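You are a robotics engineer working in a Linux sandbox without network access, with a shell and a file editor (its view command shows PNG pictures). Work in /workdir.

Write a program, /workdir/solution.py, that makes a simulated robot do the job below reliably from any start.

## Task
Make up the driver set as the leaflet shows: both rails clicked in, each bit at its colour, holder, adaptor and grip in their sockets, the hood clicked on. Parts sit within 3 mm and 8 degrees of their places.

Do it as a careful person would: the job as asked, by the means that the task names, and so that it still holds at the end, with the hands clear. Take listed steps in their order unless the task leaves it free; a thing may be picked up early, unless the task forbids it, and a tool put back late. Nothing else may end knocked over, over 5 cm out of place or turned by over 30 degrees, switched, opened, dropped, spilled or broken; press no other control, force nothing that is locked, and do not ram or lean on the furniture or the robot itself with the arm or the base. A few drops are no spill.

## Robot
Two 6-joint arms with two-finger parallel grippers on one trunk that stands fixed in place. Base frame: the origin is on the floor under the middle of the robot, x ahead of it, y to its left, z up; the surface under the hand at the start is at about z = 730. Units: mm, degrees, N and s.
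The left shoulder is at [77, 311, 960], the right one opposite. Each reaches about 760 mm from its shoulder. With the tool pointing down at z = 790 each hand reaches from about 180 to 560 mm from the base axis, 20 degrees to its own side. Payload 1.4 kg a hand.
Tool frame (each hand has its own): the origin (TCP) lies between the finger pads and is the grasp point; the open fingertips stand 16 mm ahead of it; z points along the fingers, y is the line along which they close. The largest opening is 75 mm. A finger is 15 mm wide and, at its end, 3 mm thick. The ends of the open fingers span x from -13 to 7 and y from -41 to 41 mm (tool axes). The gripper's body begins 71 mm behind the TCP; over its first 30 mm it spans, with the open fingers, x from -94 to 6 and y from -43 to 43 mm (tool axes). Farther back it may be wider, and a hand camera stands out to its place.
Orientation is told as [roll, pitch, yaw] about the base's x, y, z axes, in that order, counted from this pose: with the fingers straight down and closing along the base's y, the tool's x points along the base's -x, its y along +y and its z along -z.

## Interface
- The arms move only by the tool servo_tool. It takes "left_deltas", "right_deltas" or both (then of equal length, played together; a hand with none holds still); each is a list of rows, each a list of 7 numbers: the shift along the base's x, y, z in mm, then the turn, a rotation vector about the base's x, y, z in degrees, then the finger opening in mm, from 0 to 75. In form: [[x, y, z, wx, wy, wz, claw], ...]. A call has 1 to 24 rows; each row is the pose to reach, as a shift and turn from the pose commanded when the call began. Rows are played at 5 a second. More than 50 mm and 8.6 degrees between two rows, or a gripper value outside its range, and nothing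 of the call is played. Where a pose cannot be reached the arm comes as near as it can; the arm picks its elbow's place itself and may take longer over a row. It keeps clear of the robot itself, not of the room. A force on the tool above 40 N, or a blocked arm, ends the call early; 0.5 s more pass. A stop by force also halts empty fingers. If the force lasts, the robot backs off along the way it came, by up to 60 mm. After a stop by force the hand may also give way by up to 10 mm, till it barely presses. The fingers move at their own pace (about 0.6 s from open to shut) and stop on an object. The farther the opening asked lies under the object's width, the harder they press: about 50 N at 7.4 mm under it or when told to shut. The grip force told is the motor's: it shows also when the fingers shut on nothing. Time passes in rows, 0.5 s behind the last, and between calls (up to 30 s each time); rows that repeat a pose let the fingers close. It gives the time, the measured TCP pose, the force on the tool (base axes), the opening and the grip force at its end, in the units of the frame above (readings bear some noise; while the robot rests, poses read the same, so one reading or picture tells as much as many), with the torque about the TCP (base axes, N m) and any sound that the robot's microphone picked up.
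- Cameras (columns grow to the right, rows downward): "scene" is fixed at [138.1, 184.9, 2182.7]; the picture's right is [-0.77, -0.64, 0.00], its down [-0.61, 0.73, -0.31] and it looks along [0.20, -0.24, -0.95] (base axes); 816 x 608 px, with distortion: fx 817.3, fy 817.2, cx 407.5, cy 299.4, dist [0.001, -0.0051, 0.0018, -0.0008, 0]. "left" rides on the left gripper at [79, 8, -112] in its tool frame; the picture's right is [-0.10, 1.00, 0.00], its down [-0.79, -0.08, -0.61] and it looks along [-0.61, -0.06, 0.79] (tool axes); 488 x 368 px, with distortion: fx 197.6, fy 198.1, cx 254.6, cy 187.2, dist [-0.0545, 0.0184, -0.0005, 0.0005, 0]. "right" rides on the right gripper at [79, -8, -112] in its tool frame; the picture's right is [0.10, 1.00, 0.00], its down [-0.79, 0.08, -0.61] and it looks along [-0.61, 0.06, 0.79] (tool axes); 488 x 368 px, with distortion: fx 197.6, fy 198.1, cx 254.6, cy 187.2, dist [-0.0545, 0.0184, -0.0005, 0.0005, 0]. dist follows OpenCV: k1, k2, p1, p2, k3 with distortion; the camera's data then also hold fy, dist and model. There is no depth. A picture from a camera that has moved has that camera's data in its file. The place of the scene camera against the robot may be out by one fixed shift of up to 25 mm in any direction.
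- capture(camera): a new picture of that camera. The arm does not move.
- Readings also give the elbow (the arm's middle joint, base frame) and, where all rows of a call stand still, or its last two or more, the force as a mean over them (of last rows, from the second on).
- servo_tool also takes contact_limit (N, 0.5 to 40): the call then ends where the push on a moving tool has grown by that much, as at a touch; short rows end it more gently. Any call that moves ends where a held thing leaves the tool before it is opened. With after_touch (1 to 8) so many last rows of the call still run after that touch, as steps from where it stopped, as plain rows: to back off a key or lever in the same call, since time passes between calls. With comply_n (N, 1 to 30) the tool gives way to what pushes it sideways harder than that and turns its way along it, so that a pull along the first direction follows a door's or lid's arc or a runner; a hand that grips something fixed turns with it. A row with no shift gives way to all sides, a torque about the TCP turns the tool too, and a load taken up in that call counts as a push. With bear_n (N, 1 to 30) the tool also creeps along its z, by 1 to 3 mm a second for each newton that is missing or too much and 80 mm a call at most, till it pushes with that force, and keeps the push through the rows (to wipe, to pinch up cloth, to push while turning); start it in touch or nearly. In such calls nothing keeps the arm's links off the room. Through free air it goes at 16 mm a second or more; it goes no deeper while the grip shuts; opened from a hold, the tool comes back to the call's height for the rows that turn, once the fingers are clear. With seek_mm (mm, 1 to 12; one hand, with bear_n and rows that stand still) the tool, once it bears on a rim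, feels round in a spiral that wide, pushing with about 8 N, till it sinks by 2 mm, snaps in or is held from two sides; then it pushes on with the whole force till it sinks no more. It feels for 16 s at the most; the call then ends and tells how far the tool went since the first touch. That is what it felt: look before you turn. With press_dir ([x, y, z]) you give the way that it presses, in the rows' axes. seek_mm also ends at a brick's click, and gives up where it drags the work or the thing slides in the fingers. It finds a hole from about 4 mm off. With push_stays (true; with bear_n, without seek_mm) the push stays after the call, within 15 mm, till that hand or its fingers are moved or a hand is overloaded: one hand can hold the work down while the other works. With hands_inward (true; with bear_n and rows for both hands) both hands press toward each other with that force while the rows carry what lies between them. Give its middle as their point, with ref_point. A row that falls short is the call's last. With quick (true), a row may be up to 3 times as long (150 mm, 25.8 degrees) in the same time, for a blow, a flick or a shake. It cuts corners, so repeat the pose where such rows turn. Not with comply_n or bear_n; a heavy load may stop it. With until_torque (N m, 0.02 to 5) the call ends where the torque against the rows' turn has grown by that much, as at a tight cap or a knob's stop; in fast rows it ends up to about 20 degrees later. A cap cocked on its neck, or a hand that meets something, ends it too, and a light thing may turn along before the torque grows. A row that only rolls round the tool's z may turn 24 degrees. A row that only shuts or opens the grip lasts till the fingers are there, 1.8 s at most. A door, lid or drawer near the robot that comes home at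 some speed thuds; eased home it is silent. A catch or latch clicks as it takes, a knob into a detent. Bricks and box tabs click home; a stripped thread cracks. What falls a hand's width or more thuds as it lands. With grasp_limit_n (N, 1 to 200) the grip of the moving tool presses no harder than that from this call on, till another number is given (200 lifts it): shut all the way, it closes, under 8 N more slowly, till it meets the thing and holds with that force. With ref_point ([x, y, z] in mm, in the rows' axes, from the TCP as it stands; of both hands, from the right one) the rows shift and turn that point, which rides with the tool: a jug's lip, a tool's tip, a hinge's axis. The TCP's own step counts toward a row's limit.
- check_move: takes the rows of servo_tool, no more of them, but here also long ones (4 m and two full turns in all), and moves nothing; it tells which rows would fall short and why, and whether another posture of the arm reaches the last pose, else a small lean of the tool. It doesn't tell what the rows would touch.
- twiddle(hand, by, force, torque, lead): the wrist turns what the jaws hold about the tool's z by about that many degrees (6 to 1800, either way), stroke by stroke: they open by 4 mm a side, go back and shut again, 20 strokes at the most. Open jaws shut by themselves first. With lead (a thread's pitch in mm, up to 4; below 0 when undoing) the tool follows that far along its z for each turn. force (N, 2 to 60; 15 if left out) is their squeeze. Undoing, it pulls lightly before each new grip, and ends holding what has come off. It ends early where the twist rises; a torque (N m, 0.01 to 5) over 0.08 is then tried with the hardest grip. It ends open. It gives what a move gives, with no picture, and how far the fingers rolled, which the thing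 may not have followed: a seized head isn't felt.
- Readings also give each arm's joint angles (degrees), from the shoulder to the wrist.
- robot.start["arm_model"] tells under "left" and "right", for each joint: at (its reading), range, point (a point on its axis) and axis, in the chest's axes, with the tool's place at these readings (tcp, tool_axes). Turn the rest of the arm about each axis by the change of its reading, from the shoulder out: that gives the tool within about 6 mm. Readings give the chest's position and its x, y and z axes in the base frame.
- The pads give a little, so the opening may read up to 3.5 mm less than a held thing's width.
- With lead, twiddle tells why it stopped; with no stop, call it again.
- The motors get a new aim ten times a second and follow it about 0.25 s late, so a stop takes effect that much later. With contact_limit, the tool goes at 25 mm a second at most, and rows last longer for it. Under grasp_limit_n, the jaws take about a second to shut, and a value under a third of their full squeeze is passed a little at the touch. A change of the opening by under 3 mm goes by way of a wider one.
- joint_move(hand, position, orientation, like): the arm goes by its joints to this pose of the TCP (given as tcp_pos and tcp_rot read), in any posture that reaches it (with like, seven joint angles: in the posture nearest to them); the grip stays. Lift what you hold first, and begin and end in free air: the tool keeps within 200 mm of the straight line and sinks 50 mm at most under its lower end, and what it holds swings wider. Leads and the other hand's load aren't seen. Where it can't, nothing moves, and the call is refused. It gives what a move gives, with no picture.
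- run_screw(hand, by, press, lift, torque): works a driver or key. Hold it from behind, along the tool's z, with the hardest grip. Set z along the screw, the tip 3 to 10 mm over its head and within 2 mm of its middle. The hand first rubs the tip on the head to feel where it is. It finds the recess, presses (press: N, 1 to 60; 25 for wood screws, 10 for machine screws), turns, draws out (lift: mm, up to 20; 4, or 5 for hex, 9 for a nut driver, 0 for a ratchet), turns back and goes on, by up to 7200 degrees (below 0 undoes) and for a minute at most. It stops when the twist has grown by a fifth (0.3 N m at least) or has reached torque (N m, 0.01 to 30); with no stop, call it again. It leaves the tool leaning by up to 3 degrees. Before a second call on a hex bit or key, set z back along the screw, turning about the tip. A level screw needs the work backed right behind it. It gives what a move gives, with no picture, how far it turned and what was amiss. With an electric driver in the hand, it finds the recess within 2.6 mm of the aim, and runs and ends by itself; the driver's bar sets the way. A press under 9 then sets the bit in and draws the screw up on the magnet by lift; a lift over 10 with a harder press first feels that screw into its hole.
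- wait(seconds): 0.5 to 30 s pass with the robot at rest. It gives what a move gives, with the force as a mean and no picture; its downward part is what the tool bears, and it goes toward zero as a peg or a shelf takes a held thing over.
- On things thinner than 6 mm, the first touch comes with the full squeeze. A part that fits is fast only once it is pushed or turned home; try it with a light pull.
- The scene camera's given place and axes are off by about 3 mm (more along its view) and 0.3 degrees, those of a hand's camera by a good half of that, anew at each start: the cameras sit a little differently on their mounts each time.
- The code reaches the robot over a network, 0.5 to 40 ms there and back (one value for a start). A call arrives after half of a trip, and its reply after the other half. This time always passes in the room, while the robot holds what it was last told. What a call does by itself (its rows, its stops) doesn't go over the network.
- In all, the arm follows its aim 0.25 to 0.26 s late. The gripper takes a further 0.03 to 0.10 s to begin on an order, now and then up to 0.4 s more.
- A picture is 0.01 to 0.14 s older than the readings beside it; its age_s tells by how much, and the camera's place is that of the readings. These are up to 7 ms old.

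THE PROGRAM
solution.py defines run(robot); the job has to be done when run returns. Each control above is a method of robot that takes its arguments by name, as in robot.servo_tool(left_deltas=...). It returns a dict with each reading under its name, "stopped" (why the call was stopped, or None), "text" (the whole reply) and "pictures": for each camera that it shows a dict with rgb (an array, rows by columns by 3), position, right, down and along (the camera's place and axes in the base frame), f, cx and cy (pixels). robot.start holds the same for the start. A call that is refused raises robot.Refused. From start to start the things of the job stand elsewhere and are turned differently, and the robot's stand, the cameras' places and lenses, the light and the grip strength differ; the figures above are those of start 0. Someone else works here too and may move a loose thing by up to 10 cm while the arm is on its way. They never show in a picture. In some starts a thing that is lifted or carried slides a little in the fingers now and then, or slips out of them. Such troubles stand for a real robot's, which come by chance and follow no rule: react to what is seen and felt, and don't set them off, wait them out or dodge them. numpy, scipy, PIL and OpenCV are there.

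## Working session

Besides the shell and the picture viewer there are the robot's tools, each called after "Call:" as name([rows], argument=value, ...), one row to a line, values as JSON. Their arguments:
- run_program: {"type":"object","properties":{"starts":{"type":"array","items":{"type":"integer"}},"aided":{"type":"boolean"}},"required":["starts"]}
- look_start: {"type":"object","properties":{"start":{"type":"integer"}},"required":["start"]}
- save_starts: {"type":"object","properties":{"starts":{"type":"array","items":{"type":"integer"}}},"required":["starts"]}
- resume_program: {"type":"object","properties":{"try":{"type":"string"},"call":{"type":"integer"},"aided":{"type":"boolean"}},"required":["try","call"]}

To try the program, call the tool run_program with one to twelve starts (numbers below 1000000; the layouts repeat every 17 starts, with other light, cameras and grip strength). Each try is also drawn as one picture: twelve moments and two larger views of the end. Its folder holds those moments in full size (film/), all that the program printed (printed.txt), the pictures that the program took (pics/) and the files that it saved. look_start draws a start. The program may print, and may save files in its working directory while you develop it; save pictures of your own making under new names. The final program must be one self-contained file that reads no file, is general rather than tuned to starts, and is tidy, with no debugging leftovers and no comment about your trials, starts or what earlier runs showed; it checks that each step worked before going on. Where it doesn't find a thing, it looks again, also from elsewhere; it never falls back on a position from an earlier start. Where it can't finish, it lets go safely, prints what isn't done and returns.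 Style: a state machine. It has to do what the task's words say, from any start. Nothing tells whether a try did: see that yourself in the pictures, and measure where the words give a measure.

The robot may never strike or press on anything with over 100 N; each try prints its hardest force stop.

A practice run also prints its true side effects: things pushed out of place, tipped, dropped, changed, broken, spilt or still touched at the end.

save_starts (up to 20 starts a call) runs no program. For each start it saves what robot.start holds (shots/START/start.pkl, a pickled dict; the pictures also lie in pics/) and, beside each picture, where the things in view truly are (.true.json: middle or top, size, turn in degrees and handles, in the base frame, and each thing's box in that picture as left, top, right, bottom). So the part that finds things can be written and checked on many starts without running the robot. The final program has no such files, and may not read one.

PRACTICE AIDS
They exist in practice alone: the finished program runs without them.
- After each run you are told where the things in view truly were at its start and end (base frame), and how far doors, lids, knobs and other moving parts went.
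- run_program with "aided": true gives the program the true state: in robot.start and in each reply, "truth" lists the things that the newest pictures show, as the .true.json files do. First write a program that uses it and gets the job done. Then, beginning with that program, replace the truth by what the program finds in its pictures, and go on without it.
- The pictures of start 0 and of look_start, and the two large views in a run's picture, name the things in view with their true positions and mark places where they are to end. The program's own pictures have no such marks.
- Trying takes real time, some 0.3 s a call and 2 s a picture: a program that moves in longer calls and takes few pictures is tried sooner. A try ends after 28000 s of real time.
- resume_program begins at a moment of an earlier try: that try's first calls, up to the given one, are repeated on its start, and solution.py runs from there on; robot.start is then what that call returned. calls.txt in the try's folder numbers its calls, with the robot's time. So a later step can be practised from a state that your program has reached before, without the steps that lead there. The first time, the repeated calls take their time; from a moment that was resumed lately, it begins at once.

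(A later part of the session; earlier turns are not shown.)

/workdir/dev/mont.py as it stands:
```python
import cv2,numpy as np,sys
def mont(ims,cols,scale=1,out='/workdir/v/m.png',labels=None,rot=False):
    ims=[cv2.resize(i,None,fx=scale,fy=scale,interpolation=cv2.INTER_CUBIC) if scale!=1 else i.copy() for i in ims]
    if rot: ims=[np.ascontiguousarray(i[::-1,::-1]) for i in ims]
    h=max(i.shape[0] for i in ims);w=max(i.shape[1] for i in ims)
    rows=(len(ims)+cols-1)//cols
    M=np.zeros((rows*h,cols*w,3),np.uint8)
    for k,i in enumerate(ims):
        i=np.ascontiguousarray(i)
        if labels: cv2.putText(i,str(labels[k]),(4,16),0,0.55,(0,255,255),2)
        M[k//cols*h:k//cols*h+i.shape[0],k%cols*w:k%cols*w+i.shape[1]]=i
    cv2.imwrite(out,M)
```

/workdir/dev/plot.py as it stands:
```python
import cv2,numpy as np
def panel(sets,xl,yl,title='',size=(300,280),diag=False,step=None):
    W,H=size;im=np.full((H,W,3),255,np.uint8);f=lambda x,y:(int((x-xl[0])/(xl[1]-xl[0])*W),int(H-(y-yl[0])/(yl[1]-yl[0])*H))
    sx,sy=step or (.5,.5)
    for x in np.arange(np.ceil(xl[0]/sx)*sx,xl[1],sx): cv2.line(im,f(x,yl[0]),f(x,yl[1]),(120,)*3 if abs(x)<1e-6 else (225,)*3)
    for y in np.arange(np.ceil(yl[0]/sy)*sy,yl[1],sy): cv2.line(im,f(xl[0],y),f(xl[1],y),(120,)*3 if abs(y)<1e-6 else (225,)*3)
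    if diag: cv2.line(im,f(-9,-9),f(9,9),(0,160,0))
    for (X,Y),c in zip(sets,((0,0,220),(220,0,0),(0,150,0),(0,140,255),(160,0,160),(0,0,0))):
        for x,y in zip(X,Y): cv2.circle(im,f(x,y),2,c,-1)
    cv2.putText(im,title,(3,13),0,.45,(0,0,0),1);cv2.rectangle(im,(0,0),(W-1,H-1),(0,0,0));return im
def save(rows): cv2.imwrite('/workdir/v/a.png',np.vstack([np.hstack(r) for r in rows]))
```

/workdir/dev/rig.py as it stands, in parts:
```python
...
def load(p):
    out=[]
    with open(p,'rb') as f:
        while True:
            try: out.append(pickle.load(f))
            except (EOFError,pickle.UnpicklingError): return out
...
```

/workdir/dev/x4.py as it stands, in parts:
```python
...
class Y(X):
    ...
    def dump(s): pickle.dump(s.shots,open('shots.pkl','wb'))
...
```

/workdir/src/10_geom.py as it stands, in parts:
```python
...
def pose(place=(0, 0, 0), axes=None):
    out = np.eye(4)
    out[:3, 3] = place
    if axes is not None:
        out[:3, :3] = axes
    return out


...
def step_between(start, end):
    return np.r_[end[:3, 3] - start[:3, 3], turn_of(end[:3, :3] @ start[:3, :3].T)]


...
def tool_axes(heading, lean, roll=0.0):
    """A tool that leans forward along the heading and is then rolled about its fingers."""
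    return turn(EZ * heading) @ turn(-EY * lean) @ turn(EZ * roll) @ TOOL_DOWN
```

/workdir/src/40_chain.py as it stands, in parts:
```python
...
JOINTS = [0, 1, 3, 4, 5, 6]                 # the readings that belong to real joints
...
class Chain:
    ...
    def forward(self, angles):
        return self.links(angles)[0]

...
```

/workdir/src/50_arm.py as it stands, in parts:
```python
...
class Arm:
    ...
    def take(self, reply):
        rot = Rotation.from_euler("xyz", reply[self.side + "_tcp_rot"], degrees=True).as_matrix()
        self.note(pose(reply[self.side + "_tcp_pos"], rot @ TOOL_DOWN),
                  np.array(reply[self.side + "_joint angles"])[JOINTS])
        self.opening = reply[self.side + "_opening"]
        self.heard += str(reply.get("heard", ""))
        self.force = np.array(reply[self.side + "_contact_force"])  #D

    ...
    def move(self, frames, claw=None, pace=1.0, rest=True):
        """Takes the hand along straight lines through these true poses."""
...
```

```bash
cd /workdir/dev && for f in x2.py x3.py x4.py xarm.py pmodel.py; do echo "#### $f"; cat $f | cut -c1-220; done; ls ../runs/007_start11 ../runs/008_start11 ../runs/009_start11 ../runs/010_start11
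```

```text
#### x2.py
from lib import *
from rig import *
import pmodel,t5
PB=pickle.load(open('/workdir/v/P.pkl','rb'));PF,NOM=pickle.load(open('/workdir/v/PF.pkl','rb'))
BOARD=pmodel.board(PB)
def locate(A,case,extra=()):
    v=A.picture();pri={v:v.frame};g=v.frame
    bs=[Body(BOARD,case),Body(pmodel.hand(A.opening),np.eye(4),on_hand=True,used=False)]+list(extra)
    if np.trace(np.linalg.inv(v.play)[:3,:3])>9: search(v,bs,v)
    fit([v],bs,(4,2,1.5),pri)
    if bs[0].match>.5: A.learn(v)
    A.surprise=step_between(g,v.frame);A.match=bs[0].match
    return v
class X:
    def __init__(s,robot,arms=None):
        s.robot=robot=Rig(robot);s.out=open('out.txt','w');s.shots=[]
        s.th=robot.start['truth']
        s.c=np.array(s.find('red collar bit')['centre'])-[40,260,25];s.case=pose(s.c)
        s.R=Arm(robot,'right');s.L=Arm(robot,'left')
        for A in(s.R,s.L): A.mount=NOM[A.side]
    def find(s,n,k=0): return [t for t in s.th if t['name']==n][k]
    def P(s,*a): print(*a,file=s.out,flush=True)
    def look(s,A,tag=''):
        v=locate(A,s.case);s.shots.append((tag,A.side,v.image.astype(np.uint8),v.f,v.centre,v.frame,A.mount,A.opening,A.match,s.L.true,s.R.true,s.robot.n));pickle.dump(s.shots,open('shots.pkl','wb'));return v
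    def snap(s,A,tag=''):
        v=A.picture();s.shots.append((tag,A.side,v.image.astype(np.uint8),v.f,v.centre,v.frame,A.mount,A.opening,0,s.L.true,s.R.true,s.robot.n));pickle.dump(s.shots,open('shots.pkl','wb'));return v
    def align(s,A,T,point=(0,0,0),w=(1,1,.3,.25,.25,.15),n=3,tol=.5):
        for i in range(n+1):
            s.look(A,'align');tip=carry(A.true,point);wish=step_between(A.true,T);wish[:3]=carry(T,point)-tip
            if i==n or length(wish[:3]*w[:3])<tol or not A.trim(tip,wish,np.array(w)): break
        s.P('  aligned',i,-wish,'%.2f'%A.match)
    def pick(s,A,T,width,up=60):
        A.move(shifted(T,(0,0,100)),claw=min(75,width+22));s.look(A,'over');A.move(shifted(T,(0,0,45)));s.look(A,'over');A.move(T,pace=.3);s.align(A,T,w=(1,1,1,.25,.25,.15),tol=1.2,n=2)
        A.set_claw(0);s.look(A,'closed');s.P('closed',A.opening,A.reply[A.side+'_finger_force'],A.force,step_between(T,A.true));G=A.true
        A.move(shifted(G,(0,0,up)),pace=.4);s.look(A,'lifted');s.P('lifted',A.opening,A.reply['stopped'])
        return G
    def say(s,A):
        t=A.reply['text'].split('chest axes')[1].split('\n',1)
        return t[1].replace('\n',' | ') if len(t)>1 else ''
#### x3.py
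from lib import *
from rig import *
NOM=pickle.load(open('/workdir/v/PF.pkl','rb'))[1]
def own(frame,spreads):
    R=block_diag(frame[:3,:3],frame[:3,:3]);return R@np.diag(1/np.array(spreads,float)**2)@R.T
class X:
    def __init__(s,robot,state=None):
        s.robot=robot=Rig(robot);s.out=open('out.txt','w');s.shots=[]
        s.th=robot.start['truth']
        s.c=np.array([t for t in s.th if t['name']=='red collar bit'][0]['centre'])-[40,260,25]
        s.R=Arm(robot,'right');s.L=Arm(robot,'left')
        s.board=Body(board_shape(),pose(s.c));s.case=Body(case_shape(),pose(s.c),[.15,.15,.01,.01,.01,.06]);s.parts={}
        for t in s.th:
            n=t['name'];sh=rail_shape() if n=='bit rail' else bit_shape(COLOURS[n.split()[0]]) if 'collar' in n else holder_shape() if 'holder' in n else adaptor_shape() if 'adaptor' in n else grip_shape() if 'stubby' in
            if sh is None: continue
            n=n.split()[0] if 'collar' in n else n.split()[-1]
            if n=='rail': n='rail2' if 'rail1' in s.parts else 'rail1'
            s.parts[n]=Body(sh,pose((*t['centre'][:2],t['foot_top_z'][0]),turn(EZ*t['yaw'])))
        s.held={'left':None,'right':None}
    def P(s,*a): print(*a,file=s.out,flush=True)
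    def calib(s,A):
        vs=[];f=np.eye(4);play=np.array([1.8,1.5,1.8,.2,.2,.2])
        for op in(75,20):
            A.set_claw(op);v=A.picture();v.play=None;b=Body(finger_shape(A.opening),f,play,on_hand=True)
            bs=[b,Body(s.board.shape,s.board.frame,used=False)]
            fit([v],bs,(4,2,1.5),{b:f});f=b.frame;play=np.linalg.inv(b.spread);s.P('calib',op,step_between(np.eye(4),f),'%.2f'%b.match)
        A.mount=inverse(f)@A.mount
    def look(s,A,tag='',free=None,play=None):
        v=A.picture();h=s.held[A.side];g=v.frame
        for b in s.parts.values(): b.play=None
        if free is not None: free.play=play
        if h is not None: h.play=play if (free is h) else np.linalg.inv(np.linalg.inv(h.inhand)+np.diag([.1,.03,.1,.1,.2,.1])**2)
        bs=[s.board,s.case,Body(finger_shape(A.opening),np.eye(4),on_hand=True,used=False)]+[b for b in s.parts.values() if not b.on_hand or b is h]
        pri={b:b.frame for b in bs+[v]}
        if np.trace(np.linalg.inv(v.play)[:3,:3])>12: search(v,bs,v)
        fit([v],bs,(4,2,1.5),pri)
        if s.board.match>.4 or s.case.match>.4: A.learn(v)
        else: s.P('LOST')
        if h is not None: h.inhand=np.linalg.inv(h.spread*3+np.eye(6)*1e-4)
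        s.shots.append((tag,A.side,v.image.astype(np.uint8),v.f,v.centre,v.frame,A.mount,A.opening,s.case.match,[(n,b.frame,b.on_hand) for n,b in s.parts.items() if b in bs],s.case.frame,s.robot.n));pickle.dump(s.shots,o
        return v
    def align(s,A,goal,point=(0,0,0),w=(1,1,.3,.25,.25,.15),n=3,tol=.5):
        for i in range(n+1):
            s.look(A,'align');T=goal();pt=point() if callable(point) else point;tip=carry(A.true,pt);wish=step_between(A.true,T);wish[:3]=carry(T,pt)-tip
            if i==n or length(wish*w)<tol or not A.trim(tip,wish,np.array(w)): break
        s.P('  aligned',i,-wish,'%.2f'%s.case.match)
    def over(s,A,T,up,claw=None,z=880):
        a=A.true;A.move(pose((*a[:2,3],max(z,a[2,3])),a[:3,:3]),pose((*T[:2,3],z),T[:3,:3]),shifted(T,(0,0,up)),claw=claw)
    def pick(s,A,name,grasp,width,up=40,play=(1,1,.05,.1,.1,1),rise=55):
        p=s.parts[name];goal=lambda:grasp(p.frame)
        s.over(A,goal(),rise,claw=min(75,width+20));s.look(A,'over',p,play);A.move(goal(),pace=.4);s.look(A,'at',p,np.array(play)/2);s.align(A,goal,w=(.7,.7,.7,.25,.25,.15),tol=1.,n=2)
        A.set_claw(0);s.look(A,'closed',p,own(p.frame,(.7,.7,.05,1,1,1) if width!=16 and width<50 else (.5,.5,.05,.2,.2,1)));G=A.true
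        p.frame=inverse(G)@p.frame;p.on_hand=True;p.inhand=np.linalg.inv(np.diag([.3,.2,.3,.3,.5,.3])**2);s.held[A.side]=p;f=p.frame
        s.P('closed',name,A.opening,A.force,'inhand',f[:3,3],f[:3,2],'%.2f'%p.match)
        A.move(shifted(G,(0,0,up)),pace=.4);s.look(A,'lifted');s.P('lifted',A.opening,step_between(f,p.frame),'%.2f'%p.match)
    def release(s,A,claw):
        p=s.held[A.side];p.frame=A.true@p.frame;p.on_hand=False;s.held[A.side]=None;A.set_claw(claw)
    def say(s,A):
        t=A.reply['text'].split('chest axes')[1].split('\n',1)
        return t[1].replace('\n',' | ') if len(t)>1 else ''
    def where(s,A,Y):
        p=s.held[A.side];return step_between(Y(),A.true@p.frame)
    def truth(s,A,n):
        o=s.robot.capture(camera=A.side);return [(np.array(t['centre'])-s.c,t['yaw'],t['tilt']) for t in o['truth'] if n in t['name']]
    def place(s,A,Y,depth,w,claw,steps=(2,6,12,20),tag=''):
        p=s.held[A.side];goal=lambda up:(lambda:shifted(Y(),(0,0,up))@inverse(p.frame))
        s.over(A,goal(0)(),depth+22);s.look(A,'above');A.move(goal(depth+2)(),pace=.4);s.align(A,goal(depth+2),lambda:p.frame[:3,3],w)
        s.P('N',s.robot.n,tag)
        A.move(goal(depth-3)(),pace=.1);s.look(A,'down');s.P('down',s.where(A,Y),A.force,s.say(A))
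        for dz in steps:
            A.follow(A.line(A.angles,A.angles_for(goal(-dz)())),pace=.1,rest=False);s.look(A,'press');s.P('press',dz,s.where(A,Y),A.force,A.opening,s.say(A))
        A.send(A.within_limits([A.angles]));s.release(A,claw);A.move(shifted(A.true,(0,0,45)),pace=.4);s.look(A,'after',p,own(p.frame,(1,1,1,2,2,2)));s.P('after',step_between(Y(),p.frame),'%.2f'%p.match,'case',step_betwe
#### x4.py
from x3 import *
STIFF=np.array([70,70,70,10,10,10.])
class Y(X):
    def look(s,A,tag='',free=None,play=None):
        v=A.picture();h=s.held[A.side]
        for b in s.parts.values(): b.play=None
        if free is not None: free.play=play
        bs=[s.board,s.case,Body(finger_shape(A.opening),np.eye(4),on_hand=True,used=False)]+[b for b in s.parts.values() if not b.on_hand or b is h]
        pri={b:b.frame for b in bs+[v]}
        if h is not None: h.play=np.array([.25,.15,.25,.3,.5,.3]);pri[h]=h.anchor
        if np.trace(np.linalg.inv(v.play)[:3,:3])>12: search(v,bs,v)
        fit([v],bs,(4,2,1.5),pri)
        if s.board.match>.4 or s.case.match>.4: A.learn(v)
        else: s.P('LOST')
        s.shots.append((tag,A.side,v.image.astype(np.uint8),v.f,v.centre,v.frame,A.mount,A.opening,s.case.match,[(n,b.frame,b.on_hand) for n,b in s.parts.items() if b in bs],s.case.frame,s.robot.n));s.v=v
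        return v
    def dump(s): pickle.dump(s.shots,open('shots.pkl','wb'))
    def pick(s,A,name,grasp,width,up=40,play=(1,1,.05,.1,.1,1),rise=55,**kw):
        p=s.parts[name];goal=lambda:grasp(p.frame)
        s.over(A,goal(),rise,claw=min(75,width+20));s.look(A,'over',p,play);A.move(goal(),pace=.4);s.look(A,'at',p,np.array(play)/2);s.align(A,goal,w=(.7,.7,.7,.25,.25,.15),tol=1.,n=2)
        A.set_claw(0,**kw);s.look(A,'closed',p,own(p.frame,(.7,.7,.05,1,1,1) if width!=16 and width<50 else (1,1,.05,.2,.2,1)));G=A.true
        p.frame=p.anchor=inverse(G)@p.frame;p.on_hand=True;s.held[A.side]=p;f=p.frame
        s.P('closed',name,A.opening,A.force,'inhand',f[:3,3],f[:3,2],'%.2f'%p.match)
        A.move(shifted(G,(0,0,up)),pace=.4);s.look(A,'lifted');s.P('lifted',A.opening,step_between(f,p.frame),'%.2f'%p.match)
    def bias(s,A,pt,F):
        J=A.chain.rates(A.angles,pt);return np.degrees(np.degrees(J[:3].T@np.array(F,float))/1000/STIFF)
    def go(s,A,step,F,hold=2,pace=.08):
        """step of the held part's foot from where it is, with a downward force"""
        p=s.held[A.side];now=A.true@p.frame;T=nudged(now,np.array(step,float))@inverse(p.frame)
        q=A.chain.solve(T@inverse(A.true)@A.tool)[0]
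        b=s.bias(A,now[:3,3],(0,0,-F));A.command=A.command-getattr(A,'b',0)
        rows=A.rows_along([A.angles]+A.line(A.angles,q),pace,ease=False);A.command=A.command+getattr(A,'b',0)
        rows+=[rows[-1]]*hold;old=getattr(A,'b',0*b);n=len(rows)
        rows=[r+old+(b-old)*min(1,(k+1)/(n-1)) for k,r in enumerate(rows)];A.b=b
        A.send(A.within_limits(rows))
    def relax(s,A): A.b=np.zeros(6);A.send(A.within_limits([A.angles]))
    def rep(s,A,Y,tag):
        s.look(A,tag);p=s.held[A.side];s.P('  ',len(s.shots)-1,tag,s.where(A,Y),'F',A.force,A.opening,'m %.2f %.2f'%(p.match,s.case.match),'slid',step_between(p.anchor,p.frame),s.say(A));return s.where(A,Y)
    def bring(s,A,Y,depth,w,up=1.5):
        p=s.held[A.side];goal=lambda up:(lambda:shifted(Y(),(0,0,up))@inverse(p.frame))
        s.over(A,goal(0)(),depth+22,z=900);s.look(A,'above');A.move(goal(depth+up)(),pace=.4);s.align(A,goal(depth+up),lambda:p.frame[:3,3],w);s.P('N',s.robot.n)
    def leave(s,A,Y,claw,name):
        p=s.held[A.side];s.relax(A);s.release(A,claw);A.move(shifted(A.true,(0,0,45)),pace=.4);s.look(A,'after',p,own(p.frame,(1,1,1,2,2,2)));s.P('after',step_between(Y(),p.frame),'%.2f'%p.match,'case',step_between(s.boa
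#### xarm.py
from lib import *
from rig import *
import pmodel,t5
PB=pickle.load(open('/workdir/v/P.pkl','rb'));PF,NOM=pickle.load(open('/workdir/v/PF.pkl','rb'))
BOARD=pmodel.board(PB)
class XArm:
    def __init__(s,robot,side):
        s.robot=robot;s.side=side;s.chain=Chain(robot.start,side);s.q=s.chain.zero.copy();s.read(robot.start)
        s.aim=s.tool.copy();s.qa=s.q.copy();s.g=75.;s.mount=NOM[side]
        s.given=inverse(s.tool)@camera_pose(robot.start['pictures'][side]);s.err=np.eye(4)
    def read(s,o):
        s.o=o;s.tool=tcp(o,s.side);s.q=s.chain.solve(s.tool,np.array(o[s.side+'_joint angles'])[JOINTS])[0];s.F=np.array(o[s.side+'_contact_force'])
    def play(s,frames,g=None,**kw):
        if g is not None: s.g=g
        for i in range(0,len(frames),24):
            fr=frames[i:i+24]
            rows=[[float(x) for x in step_between(s.aim,f)]+[float(s.g)] for f in fr]
            o=s.robot.servo_tool(**{s.side+'_deltas':rows},**kw);s.read(o);s.aim=fr[-1].copy()
        s.qa=s.chain.solve(s.aim,s.q)[0]
        return o
    def go(s,T,g=None,step=40,hold=0,**kw):
        d=step_between(s.aim,T);n=int(max(1,np.ceil(length(d[:3])/step),np.ceil(length(d[3:])/8)))
        return s.play([nudged(s.aim,d*k/n) for k in range(1,n+1)]+[T]*hold,g,**kw)
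    def joints(s,qs,**kw): return s.play(list(s.chain.forward(np.array(qs))),**kw)
    @property
    def true(s): return s.tool@s.err
    def shot(s): return s.robot.capture(camera=s.side)['pictures'][s.side]
    def locate(s,case,extra=(),first=True):
        pic=s.shot();v=View(pic,s.true,s.mount);v.play=[6,6,8,2.5,2.5,2.5] if first else [2,2,2,1,1,1];pri={v:v.frame}
        bs=[Body(BOARD,case),Body(pmodel.hand(s.o[s.side+'_opening']),np.eye(4),on_hand=True,used=False)]+list(extra)
        if first: search(v,bs,v)
        fit([v],bs,(4,2,1.5),pri);s.err=inverse(s.tool)@v.frame;s.view=v;s.bs=bs
        return v
#### pmodel.py
# parametric model, used only to measure the parts
from lib import *
P0=dict(plate=4.,px=34.,pw=13.,pl=18.,p1=14.,pitch=22.,sx=-14.,s1=60.,s2=0.,s3=-60.,sd=16.,sh=19.,sh2=19.,hole=7.5,gd=27.,gi=22.,gh=15.,
  cbx=49.,cby=112.,cbl=24.,cbw=7.5,cbh=3.,rl=170.,rw=28.,rh=14.,ry=240.,rhole=9.,stl=105.,stw=28.,sth=14.,sty=-207.5,sthy=-180.,
  lx=-88.,ly=330.,lw=14.,ll=110.,cw=82.,cl=208.,c0=20.,c1=36.,cd=12.,shank=6.4)
WOOD=(175,145,95);TEAL=(24,44,50);BR=(125,88,58);BRS=(78,52,30)
COL=dict(red=(170,28,32),orange=(215,105,35),yellow=(205,180,40),green=(35,115,55),blue=(35,72,160),purple=(85,50,145),pink=(210,125,165),white=(205,210,215))
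def board(P):
    g=type('o',(),P);ps=[box((-100,180),(-400,400),(-10,0),WOOD,(120,90,50),0.5),box(about(0,g.cw),about(0,g.cl),(0,g.plate),TEAL,(12,24,26))]
    ys=[g.p1+g.pitch*k for k in (3,2,1,0)];ys+=[-y for y in ys[::-1]]
    for y,c in zip(ys,COL.values()): ps.append(box(about(g.px,g.pw),about(y,g.pl),(g.plate,g.plate+.05),c))
    for y,c,s,d,h,i in ((g.s1,(150,150,150),(45,55,55),g.sd,g.sh,g.hole),(g.s2,(160,135,45),(45,48,20),g.sd,g.sh2,g.hole),(g.s3,(190,90,55),(120,50,28),g.gd,g.gh,g.gi)):
        ps+=[rod(d,(g.plate,h),c,s,(g.sx,y)),rod(i,(h,h+.05),(20,22,22),None,(g.sx,y))]
    for a in(1,-1):
        for b in (1,-1):
            ps+=[box(sorted((a*g.cbx,a*(g.cbx-g.cbl))),sorted((b*g.cby,b*(g.cby-g.cbw))),(0,g.cbh),BR,BRS),box(sorted((a*g.cbx,a*(g.cbx-g.cbw))),sorted((b*g.cby,b*(g.cby-g.cbl))),(0,g.cbh),BR,BRS)]
    for x in(-20,40):
        ps.append(box(about(x,g.rw),about(g.ry,g.rl),(0,g.rh),BR,BRS))
        for y in (180,220,260,300): ps.append(rod(g.rhole,(g.rh,g.rh+.05),(30,20,12),None,(x,y)))
    ps.append(box(about(-35,g.stw),about(g.sty,g.stl),(0,g.sth),BR,BRS))
    for y in(g.sthy,-235): ps.append(rod(g.rhole,(g.sth,g.sth+.05),(30,20,12),None,(-35,y)))
    ps.append(box(about(g.lx,g.lw),about(g.ly,g.ll),(0,.05),(205,200,190)))
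    for (x,y),c in zip([(40,260),(-20,220),(40,180),(-20,300),(-20,180),(40,220),(-20,260),(40,300)],COL.values()):
        ps+=[rod(g.shank,(0,g.c0),(55,45,35),None,(x,y),0.3),rod(g.cd,(g.c0,g.c1),c,None,(x,y)),rod(g.shank,(g.c1,48),(95,90,85),None,(x,y),0.1)]
    return Shape(ps)
def hand(opening):
    ps=[box((-100,12),(-75,75),(-135,-52),(40,40,42),None,0)]
    for s in(1,-1):
        y=opening/2
        ps.append(Piece([(-100,s*(y-2),-56),(10,s*(y-2),-56),(10,s*(y+32),-56),(-100,s*(y+32),-56)],[(-10,s*(y-2),18),(8,s*(y-2),18),(8,s*(y+5),18),(-10,s*(y+5),18)],(40,40,42),None,0))
    return Shape(ps)
../runs/007_start11:
calls.pkl
calls.txt
film
film.png
out.txt
pics
printed.txt
shots.pkl
solution.py

../runs/008_start11:
calls.pkl
calls.txt
film
film.png
out.txt
pics
printed.txt
shots.pkl
solution.py

../runs/009_start11:
calls.pkl
calls.txt
film
film.png
out.txt
pics
printed.txt
shots.pkl
solution.py

../runs/010_start11:
calls.pkl
calls.txt
film
film.png
out.txt
pics
printed.txt
shots.pkl
solution.py
```

```bash
cd /workdir/runs && for r in 002_start0 004_start1 005_start1 006_start1 006_start5; do echo "#### $r"; ls $r; tail -n 32 $r/solution.py | cut -c1-200; done
```

```text
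#### 002_start0
calls.txt
film
film.png
log.pkl
pics
printed.txt
solution.py
        p=np.array(p,float)
        d=p-s.cp;w=vr(R@s.cR.T)
        n=int(max(1,np.ceil(np.linalg.norm(d)/step),np.ceil(np.linalg.norm(w)/7)))
        rows=[list(d*k/n)+list(w*k/n)+[s.g] for k in range(1,n+1)]
        rows+=[rows[-1]]*hold
        t=time.time()
        o=getattr(s.r,'servo_tool')(**{s.side+'_deltas':[[float(x) for x in r] for r in rows]},**kw)
        s.cp=p;s.cR=R;s.read(o)
        print(s.side,'t',o['t'],'cmd',p.round(1),'err',(s.p-p).round(1),vr(s.R@R.T).round(1),'F',o[s.side+'_contact_force'],o['stopped'],list(o.get('pictures',{})),round(time.time()-t,2))
        return o
    def shot(s,cam=None):
        t=time.time()
        o=s.r.capture(camera=cam or s.side)
        LOG.append({k:v for k,v in o.items()})
        print('shot',len(LOG)-1,list(o['pictures']),round(time.time()-t,2))
        return o
def run(robot):
    print(os.getcwd(),os.path.exists('/workdir/dev'),sys.version,[m for m in dir(robot) if m[0]!='_'])
    R=Arm(robot,'right');L=Arm(robot,'left')
    o=R.go([400,-200,900],ori(15,10));print(o['text']);print(o.keys())
    o=R.shot();print(o['text'])
    for p,Q in [([480,-130,850],ori(0,10)),([500,-130,810],ori(0,10)),([520,-130,800],ori(0,20)),([520,-90,800],ori(20,20)),([520,-170,800],ori(20,15,60)),([500,-200,840],ori(15,15,80)),
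                ([480,-300,840],ori(0,10)),([480,-385,840],ori(0,10)),([570,-385,870],ori(0,25)),([640,-204,820],ori(10,35))]:
        R.go(p,Q);R.shot()
    R.go([400,-300,900],ori(0,10),g=0);R.shot()
    R.go([400,-300,900],ori(0,10),g=12);R.shot()
    R.go([400,-300,900],ori(0,10),g=30);R.shot()
    L.go([420,200,900],ori(-15,10));L.shot()
    L.go([490,130,830],ori(-15,15),g=30);L.shot()
    L.go([490,130,830],ori(-15,15),g=0);L.shot()
    L.shot('scene')
    pickle.dump(LOG,open('log.pkl','wb'))
#### 004_start1
calls.pkl
calls.txt
film
film.png
out.txt
pics
printed.txt
solution.py
        R.joints([q0+sg*a*k for k in (.5,1,1,.7,.4,.1,0,0,0)]);v=R.locate(case,first=False)
        qt=R.chain.solve(v.frame,R.q)[0];P('back',sg,'lag',R.q-q0,'true-read',qt-R.q,'%.2f'%R.bs[0].match);D['back'].append((sg,R.q.copy(),v.frame))
    # degauss
    db=np.array([.3,1.5,1.,.6,.7,.65]);rng=np.random.default_rng(1)
    for trial in range(10):
        qg=q0+rng.normal(0,.7,6)*[.5,.5,.5,1,1,1]
        if trial<5: seq=[k*(-1)**i for i,k in enumerate(np.linspace(2.6,.9,14))]
        else: seq=[k*(-1)**i for i,k in enumerate(np.linspace(2.0,.9,8)) for _ in (0,1)]
        R.joints([qg+db*[1,1,1,1,1,1]*k for k in seq]+[qg]);P('degauss',trial,R.q-qg,step_between(R.aim,R.tool)[:3])
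    # slow ramps: kinetic lag
    for rate in (.15,.4,1.):
      for sg in (1,-1,1,-1):
        s=sg*np.array([1,-1,-1,1,1,1]);qs=R.qa.copy();qe=q0+s*2
        n=int(np.ceil(4/rate/1.2));R.joints([qs+(qe-qs)*k/n for k in range(1,n+1)]);P('ramp',rate,sg,(R.q-qe)*s)
    P(R.o['text'])
    o=robot.check_move(right_deltas=[[0,0,10,0,0,0,30],[500,0,10,0,0,0,30]]);P('CHECK',o['text'])
    # contact behaviour
    T1=pose(c+(-72,-20,50),tool_axes(30,10));R.go(shifted(T1,(0,0,30)),0);R.go(T1,hold=1)
    P('before',R.tool[:3,3],R.aim[:3,3],R.F)
    o=R.go(shifted(T1,(0,0,-55)),step=5,contact_limit=5);P('CONTACT',o['text'],R.q)
    a=R.tool.copy();R.aim=R.tool.copy();o=R.go(R.aim,hold=2);P('still',R.tool[:3,3],R.F)
    R.go(shifted(a,(0,0,40)),step=10,hold=2);P('up40',step_between(R.aim,R.tool),R.q-R.qa)
    R.go(shifted(a,(0,0,20)),step=10,hold=2);P('up20',step_between(R.aim,R.tool),R.q-R.qa)
    e=Rotation.from_matrix(T1[:3,:3]@TOOL_DOWN).as_euler('xyz',degrees=True)
    t=R.o['t'];o=robot.joint_move(hand='right',position=[float(x) for x in T1[:3,3]],orientation=[float(x) for x in e]);R.read(o);R.aim=T1.copy();P('JM',o['t']-t,o['text'],step_between(T1,R.tool))
    R.go(shifted(T1,(0,0,-20)),step=10,hold=1);P('down',step_between(R.aim,R.tool),R.q-R.qa)
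    a=R.tool.copy()
    o=R.play([R.aim]*12,bear_n=8,press_dir=[0,0,-1]);P('BEAR',o['text'],step_between(a,R.tool))
    a=R.tool.copy();R.aim=a.copy();R.go(shifted(a,(0,0,40)),step=10,hold=2);P('up40',step_between(R.aim,R.tool),R.q-R.qa)
    R.go(shifted(a,(0,0,20)),step=10,hold=2);P('up20',step_between(R.aim,R.tool),R.q-R.qa)
    R.go(shifted(a,(0,0,100)))
    pickle.dump(D,open('D.pkl','wb'))
#### 005_start1
D.pkl
calls.pkl
calls.txt
film
film.png
out.txt
pics
printed.txt
solution.py
        R.joints([q0+sg*a*k for k in (.5,1,1,.7,.4,.1,0,0,0)]);v=R.locate(case,first=False)
        qt=R.chain.solve(v.frame,R.q)[0];P('back',sg,'lag',R.q-q0,'true-read',qt-R.q,'%.2f'%R.bs[0].match);D['back'].append((sg,R.q.copy(),v.frame))
    # degauss
    db=np.array([.3,1.5,1.,.6,.7,.65]);rng=np.random.default_rng(1)
    for trial in range(10):
        qg=q0+rng.normal(0,.7,6)*[.5,.5,.5,1,1,1]
        if trial<5: seq=[k*(-1)**i for i,k in enumerate(np.linspace(2.6,.9,14))]
        else: seq=[k*(-1)**i for i,k in enumerate(np.linspace(2.0,.9,8)) for _ in (0,1)]
        R.joints([qg+db*[1,1,-1,1,1,1]*k for k in seq]+[qg]);P('degauss',trial,R.q-qg,step_between(R.aim,R.tool)[:3])
    # slow ramps: kinetic lag
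    for rate in (.15,.4,1.):
      for sg in (1,-1,1,-1):
        s=sg*np.array([1,-1,-1,1,1,1]);qs=R.qa.copy();qe=q0+s*2
        n=int(np.ceil(4/rate/1.2));R.joints([qs+(qe-qs)*k/n for k in range(1,n+1)]);P('ramp',rate,sg,(R.q-qe)*s)
    P(R.o['text'])
    o=robot.check_move(right_deltas=[[0,0,10,0,0,0,30],[500,0,10,0,0,0,30]]);P('CHECK',o['text'])
    # contact behaviour
    T1=pose(c+(-72,-20,50),tool_axes(30,10));R.go(shifted(T1,(0,0,30)),0);R.go(T1,hold=1)
    P('before',R.tool[:3,3],R.aim[:3,3],R.F)
    o=R.go(shifted(T1,(0,0,-55)),step=5,contact_limit=5);P('CONTACT',o['text'],R.q)
    a=R.tool.copy();R.aim=R.tool.copy();o=R.go(R.aim,hold=2);P('still',R.tool[:3,3],R.F)
    R.go(shifted(a,(0,0,40)),step=10,hold=2);P('up40',step_between(R.aim,R.tool),R.q-R.qa)
    R.go(shifted(a,(0,0,20)),step=10,hold=2);P('up20',step_between(R.aim,R.tool),R.q-R.qa)
    e=Rotation.from_matrix(T1[:3,:3]@TOOL_DOWN).as_euler('xyz',degrees=True)
    t=R.o['t'];o=robot.joint_move(hand='right',position=[float(x) for x in T1[:3,3]],orientation=[float(x) for x in e]);R.read(o);R.aim=T1.copy();P('JM',o['t']-t,o['text'],step_between(T1,R.tool))
    R.go(shifted(T1,(0,0,-20)),step=10,hold=1);P('down',step_between(R.aim,R.tool),R.q-R.qa)
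    a=R.tool.copy()
    o=R.play([R.aim]*12,bear_n=8,press_dir=[0,0,-1]);P('BEAR',o['text'],step_between(a,R.tool))
    a=R.tool.copy();R.aim=a.copy();R.go(shifted(a,(0,0,40)),step=10,hold=2);P('up40',step_between(R.aim,R.tool),R.q-R.qa)
    R.go(shifted(a,(0,0,20)),step=10,hold=2);P('up20',step_between(R.aim,R.tool),R.q-R.qa)
    R.go(shifted(a,(0,0,100)))
    pickle.dump(D,open('D.pkl','wb'))
#### 006_start1
calls.pkl
calls.txt
film
film.png
out.txt
pics
printed.txt
solution.py
import sys;sys.path.insert(0,'/workdir/dev')
from x2 import *
def run(robot):
    robot=Rig(robot);out=open('out.txt','w')
    def P(*a): print(*a,file=out,flush=True)
    th={t['name']:t for t in robot.start['truth']}
    c=np.array(th['red collar bit']['centre'])-[40,260,25];case=pose(c)
    R=Arm(robot,'right');R.mount=NOM['right'];rng=np.random.default_rng(1)
    T0=pose(c+(-20,-20,130),tool_axes(25,20))
    R.move(T0,claw=30);locate(R,case);P('first',R.surprise,R.match)
    for k in range(7):
        T=pose(c+(rng.uniform(-20,10),rng.uniform(-80,80),70),tool_axes(rng.uniform(0,50),rng.uniform(15,30)))
        t=R.reply['t'];qg=R.angles_for(T);R.move(shifted(T,(0,0,50)),T);P('move t %.1f'%(R.reply['t']-t),'dq',R.angles-qg);q=R.angles
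        locate(R,case);P('   creep',R.angles-q,'surprise',R.surprise,'%.2f'%R.match,'err',step_between(T,R.true))
        for i in range(3):
            tip=carry(R.true,[0,0,30]);wish=step_between(R.true,T);wish[:3]=carry(T,[0,0,30])-tip
            if not R.trim(tip,wish,[1,1,.3,.25,.25,.15]): P('   notrim');break
            locate(R,case);P('   trim',*R.last_trim,'surprise',R.surprise[:3],'tiperr',carry(R.true,[0,0,30])-carry(T,[0,0,30]))
    R.move(shifted(T,(0,0,100)))
#### 006_start5
calls.pkl
calls.txt
film
film.png
out.txt
pics
printed.txt
solution.py
import sys;sys.path.insert(0,'/workdir/dev')
from x2 import *
def run(robot):
    robot=Rig(robot);out=open('out.txt','w')
    def P(*a): print(*a,file=out,flush=True)
    th={t['name']:t for t in robot.start['truth']}
    c=np.array(th['red collar bit']['centre'])-[40,260,25];case=pose(c)
    R=Arm(robot,'right');R.mount=NOM['right'];rng=np.random.default_rng(1)
    T0=pose(c+(-20,-20,130),tool_axes(25,20))
    R.move(T0,claw=30);locate(R,case);P('first',R.surprise,R.match)
    for k in range(7):
        T=pose(c+(rng.uniform(-20,10),rng.uniform(-80,80),70),tool_axes(rng.uniform(0,50),rng.uniform(15,30)))
        t=R.reply['t'];qg=R.angles_for(T);R.move(shifted(T,(0,0,50)),T);P('move t %.1f'%(R.reply['t']-t),'dq',R.angles-qg);q=R.angles
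        locate(R,case);P('   creep',R.angles-q,'surprise',R.surprise,'%.2f'%R.match,'err',step_between(T,R.true))
        for i in range(3):
            tip=carry(R.true,[0,0,30]);wish=step_between(R.true,T);wish[:3]=carry(T,[0,0,30])-tip
            if not R.trim(tip,wish,[1,1,.3,.25,.25,.15]): P('   notrim');break
            locate(R,case);P('   trim',*R.last_trim,'surprise',R.surprise[:3],'tiperr',carry(R.true,[0,0,30])-carry(T,[0,0,30]))
    R.move(shifted(T,(0,0,100)))
```

```bash
cd /workdir/runs && head -n 22 005_start1/solution.py | cut -c1-220; cut -c1-150 005_start1/out.txt | head -n 75
```

```text
import sys;sys.path.insert(0,'/workdir/dev')
from xarm import *
def run(robot):
    robot=Rig(robot);out=open('out.txt','w');D={}
    def P(*a): print(*a,file=out,flush=True)
    th={t['name']:t for t in robot.start['truth']}
    c=np.array(th['red collar bit']['centre'])-[40,260,25];case=pose(c)
    R=XArm(robot,'right')
    T0=pose(c+(-20,-20,75),tool_axes(25,20))
    R.go(shifted(T0,(0,0,80)),30);R.go(T0,hold=2)
    q0=R.qa.copy();R.locate(case)
    # backlash
    D['back']=[]
    for sg in ():
        sg=np.array(sg);a=np.array([2,3,2.5,3,3,3])
        R.joints([q0+sg*a*k for k in (.5,1,1,.7,.4,.1,0,0,0)]);v=R.locate(case,first=False)
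        qt=R.chain.solve(v.frame,R.q)[0];P('back',sg,'lag',R.q-q0,'true-read',qt-R.q,'%.2f'%R.bs[0].match);D['back'].append((sg,R.q.copy(),v.frame))
    # degauss
    db=np.array([.3,1.5,1.,.6,.7,.65]);rng=np.random.default_rng(1)
    for trial in range(10):
        qg=q0+rng.normal(0,.7,6)*[.5,.5,.5,1,1,1]
        if trial<5: seq=[k*(-1)**i for i,k in enumerate(np.linspace(2.6,.9,14))]
degauss 0 [0.12 0.12 0.39 0.14 0.18 0.01] [-3.12 -1.2  -2.74]
degauss 1 [ 0.1   0.38  0.51 -0.42  0.11 -0.17] [-2.31 -0.84 -4.79]
degauss 2 [ 0.15  0.36  0.35 -0.09  0.17  0.02] [-2.7  -0.67 -4.1 ]
degauss 3 [ 0.09  0.38 -0.12  0.36  0.02 -0.31] [-1.72 -0.44 -2.51]
degauss 4 [ 0.06  0.73 -0.17  0.36  0.09 -0.05] [-2.13 -0.88 -4.86]
degauss 5 [ 0.01  0.43 -0.12  0.21  0.01 -0.12] [-1.02 -0.61 -2.67]
degauss 6 [ 0.04  0.21  0.6  -0.08  0.1  -0.21] [-3.42 -1.9  -4.19]
degauss 7 [-0.03  0.71 -0.01 -0.    0.01 -0.07] [-1.42 -1.07 -5.13]
degauss 8 [ 0.03  0.17 -0.23  0.32 -0.04  0.01] [-0.47  0.13 -0.43]
degauss 9 [-0.06  0.6  -0.48  0.12 -0.05 -0.11] [ 1.07  0.08 -2.28]
ramp 0.15 1 [-0.34 -1.67 -0.78 -0.58 -0.69 -0.63]
ramp 0.15 -1 [-0.26 -1.03 -0.78 -0.79 -0.69 -0.65]
ramp 0.15 1 [-0.25 -1.58 -1.11 -0.72 -0.77 -0.83]
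ramp 0.15 -1 [-0.39 -1.22 -0.71 -0.72 -0.91 -0.68]
ramp 0.4 1 [-0.26 -1.84 -0.63 -0.71 -0.8  -0.93]
ramp 0.4 -1 [-0.21 -1.27 -0.36 -0.6  -0.64 -0.51]
ramp 0.4 1 [-0.17 -1.59 -0.86 -0.78 -0.62 -0.48]
ramp 0.4 -1 [-0.12 -1.24 -0.32 -0.54 -0.52 -0.43]
ramp 1.0 1 [-0.31 -1.79 -0.59 -0.73 -1.01 -0.98]
ramp 1.0 -1 [-0.21 -1.32 -0.33 -0.82 -0.97 -0.89]
ramp 1.0 1 [-0.13 -1.91 -0.52 -0.67 -0.85 -0.81]
ramp 1.0 -1 [-0.19 -1.28 -0.4  -0.75 -0.7  -0.96]
t: 75.6
left_tcp_pos: [354.0, 176.4, 953.2]
left_tcp_rot: [0.2, -0.2, -0.4]
left_contact_force: [-1.1, 0.0, 0.1]
left_moment: [0.06, 0.03, -0.01]
left_opening: 75.0
left_finger_force: 0.0
left_joint angles: [20.2, 19.4, 0.0, 87.9, 72.6, 90.2, 19.8]
left_elbow: [161.0, 263.1, 1208.9]
right_tcp_pos: [448.7, -112.7, 803.4]
right_tcp_rot: [0.9, -18.9, 24.3]
right_contact_force: [0.0, 0.8, 2.3]
right_moment: [-0.09, 0.0, -0.04]
right_opening: 29.8
right_finger_force: 0.0
right_joint angles: [25.4, 36.5, 0.0, 97.4, 27.2, 89.5, 1.1]
right_elbow: [220.1, -223.9, 1172.0]
right joints allow a turn about the tool's z of: [120.0, -120.0]
chest position: [0.0, -0.2, 960.1]
chest axes: [[1.0, 0.0, 0.0], [0.0, 1.0, 0.0], [0.0, 0.0, 1.0]]
CHECK right hand would fall short: row 2 (row 2: the arm can't take that pose from this posture; short by 357.0 mm and 0.0 degrees; no clear posture r
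before [400.6 -95.5 797.5] [ 398. -100.  790.] [-0.6  0.6  1.8]
CONTACT t: 80.3
left_tcp_pos: [354.0, 176.4, 953.2]
left_tcp_rot: [0.2, -0.2, -0.4]
left_contact_force: [-0.2, 0.5, 0.5]
left_moment: [0.02, -0.04, -0.02]
left_opening: 75.0
left_finger_force: 0.1
left_joint angles: [20.2, 19.4, 0.0, 87.9, 72.6, 90.2, 19.8]
left_elbow: [161.0, 263.1, 1208.9]
right_tcp_pos: [400.8, -94.4, 759.2]
right_tcp_rot: [0.6, -11.0, 29.9]
right_contact_force: [-0.5, 0.4, 1.0]
right_moment: [-0.02, -0.02, 0.03]
right_opening: 0.0
right_finger_force: 43.7
right_joint angles: [30.8, 41.7, 0.0, 99.6, 27.7, 89.6, 0.9]
right_elbow: [228.0, -200.0, 1157.0]
right joints allow a turn about the tool's z of: [120.0, -120.0]
chest position: [0.0, -0.2, 960.1]
chest axes: [[1.0, 0.0, 0.0001], [0.0, 1.0, 0.0], [-0.0001, 0.0, 1.0]]
stopped in row 11 (right hand): the force on the tool changed by as much as was asked; the commanded pose now lies on the row's line, as far along as 
still [400.8 -94.4 759.2] [-0.1  0.1  0.9]
up40 [ -5.6   -4.   -13.4   -0.85   1.47   0.  ] [-0.09  1.61  0.76 -0.67 -0.04 -0.08]
up20 [ 1.7   0.5   5.6   0.1  -0.17  0.  ] [-0.06 -0.52 -0.6   0.92 -0.01 -0.06]
JM 0.7000000000000028 t: 85.2
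left_tcp_pos: [354.0, 176.4, 953.2]
left_tcp_rot: [0.2, -0.2, -0.4]
left_contact_force: [0.7, 0.0, 0.6]
left_moment: [0.01, 0.0, -0.01]
left_opening: 75.0
left_finger_force: 0.0
```

```bash
cd /workdir && cat > solution.py <<'E'
import sys;sys.path.insert(0,'/workdir/dev')
from lib import *
def run(robot):
    arms=[Arm(robot,'left'),Arm(robot,'right')];D=[]
    def both(cmds,tag):
        kw={}
        for A,c in zip(arms,cmds):
            aim=A.chain.forward(A.command);kw[A.side+'_deltas']=[step_between(aim,A.chain.forward(x)).tolist()+[A.claw] for x in c];A.command=np.array(c[-1])
        o=robot.servo_tool(**kw)
        for A in arms: A.take(o)
        D.append((tag,o['t'],[A.command.copy() for A in arms],[A.angles.copy() for A in arms],[np.array(o[A.side+'_joint angles'])[JOINTS] for A in arms],o['stopped']))
    for k,(x,lean) in enumerate(((470,20),(380,5))):
        for A,s in zip(arms,(1,-1)): A.move([pose((x,s*200,880),tool_axes(-s*10,lean))])
        q0=[A.command.copy() for A in arms]
        for step in ((.08,.25) if k==0 else (.12,)):
            seq=np.r_[np.arange(0,3,step),np.arange(3,-3,-step),np.arange(-3,0,step)]
            for v in seq: both([[q+v*np.array([.5,1.2,.8,.8,.8,.8])] for q in q0],(k,step))
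            for _ in range(3): both([[A.command] for A in arms],(k,0))
    pickle.dump(D,open('D.pkl','wb'))
E
```

```text
(no output)
```

Call:
run_program(starts=[0])

```text
start 0: the program ran to its end; ended at 240 s after 312 calls; force stops 0; side effects: none; picture: runs/017_start0/film.png
truly, at the start (base frame, mm): red collar bit middle [560.0, 130.0, 765.0], turned -90.0 degrees; orange collar bit middle [500.0, 90.0, 765.0], turned -90.0 degrees; yellow collar bit middle [560.0, 50.0, 765.0], turned -90.0 degrees; green collar bit middle [500.0, 170.0, 765.0], turned -90.0 degrees; blue collar bit middle [500.0, 50.0, 765.0], turned -90.0 degrees; purple collar bit middle [560.0, 90.0, 765.0], turned -90.0 degrees; pink collar bit middle [500.0, 130.0, 765.0], turned -90.0 degrees; white collar bit middle [560.0, 170.0, 765.0], turned -90.0 degrees; silver bit holder middle [485.0, -365.0, 767.0], turned -90.0 degrees; gold socket adaptor middle [499.0, -265.0, 762.0], turned 141.0 degrees; stubby grip middle [502.0, -405.0, 765.0], turned -43.0 degrees; bit rail middle [679.0, -61.0, 747.0], turned 165.0 degrees; bit rail middle [694.0, -204.0, 747.0], turned 148.0 degrees; clear hood middle [657.0, -386.0, 770.0], turned -97.0 degrees; blue plug middle [508.0, 572.0, 736.0], turned -90.0 degrees; slip printer middle [675.0, 640.0, 794.0], turned -90.0 degrees
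truly, at the end (base frame, mm): red collar bit middle [560.0, 130.0, 765.0], turned -90.0 degrees; orange collar bit middle [500.0, 90.0, 765.0], turned -90.0 degrees; yellow collar bit middle [560.0, 50.0, 765.0], turned -90.0 degrees; green collar bit middle [500.0, 170.0, 765.0], turned -90.0 degrees; blue collar bit middle [500.0, 50.0, 765.0], turned -90.0 degrees; purple collar bit middle [560.0, 90.0, 765.0], turned -90.0 degrees; pink collar bit middle [500.0, 130.0, 765.0], turned -90.0 degrees; white collar bit middle [560.0, 170.0, 765.0], turned -90.0 degrees; silver bit holder middle [485.0, -365.0, 767.0], turned -90.0 degrees; gold socket adaptor middle [499.0, -265.0, 762.0], turned 141.0 degrees; stubby grip middle [502.0, -405.0, 765.0], turned -43.0 degrees; bit rail middle [679.0, -61.0, 747.0], turned 165.0 degrees; bit rail middle [694.0, -204.0, 747.0], turned 148.0 degrees; clear hood middle [657.0, -386.0, 770.0], turned -97.0 degrees; driver case middle [520.0, -130.0, 749.0], turned -90.0 degrees; driver set board middle [560.0, -130.0, 742.0], turned -90.0 degrees
```

```bash
cd /workdir/dev && cat > t25.py <<'E'
from lib import *
from plot import *
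D=pickle.load(open('/workdir/runs/017_start0/D.pkl','rb'));R=[]
for tag in((0,.08),(0,.25),(1,.12)):
    d=[x for x in D if x[0]==tag];row=[]
    for j in range(6):
        S=[]
        for a in(0,1):
            c=np.array([x[2][a][j] for x in d]);q=np.array([x[3][a][j] for x in d]);S.append((c-c[0],q-c[0]))
        L=[1.7,3.8,2.6,2.6,2.6,2.6][j]
        row.append(panel(S,(-L,L),(-L,L),'J%d %s'%(j+1,tag),size=(330,330),diag=True))
    R.append(row)
save(R)
E
python3 t25.py
```

```text
(no output)
```

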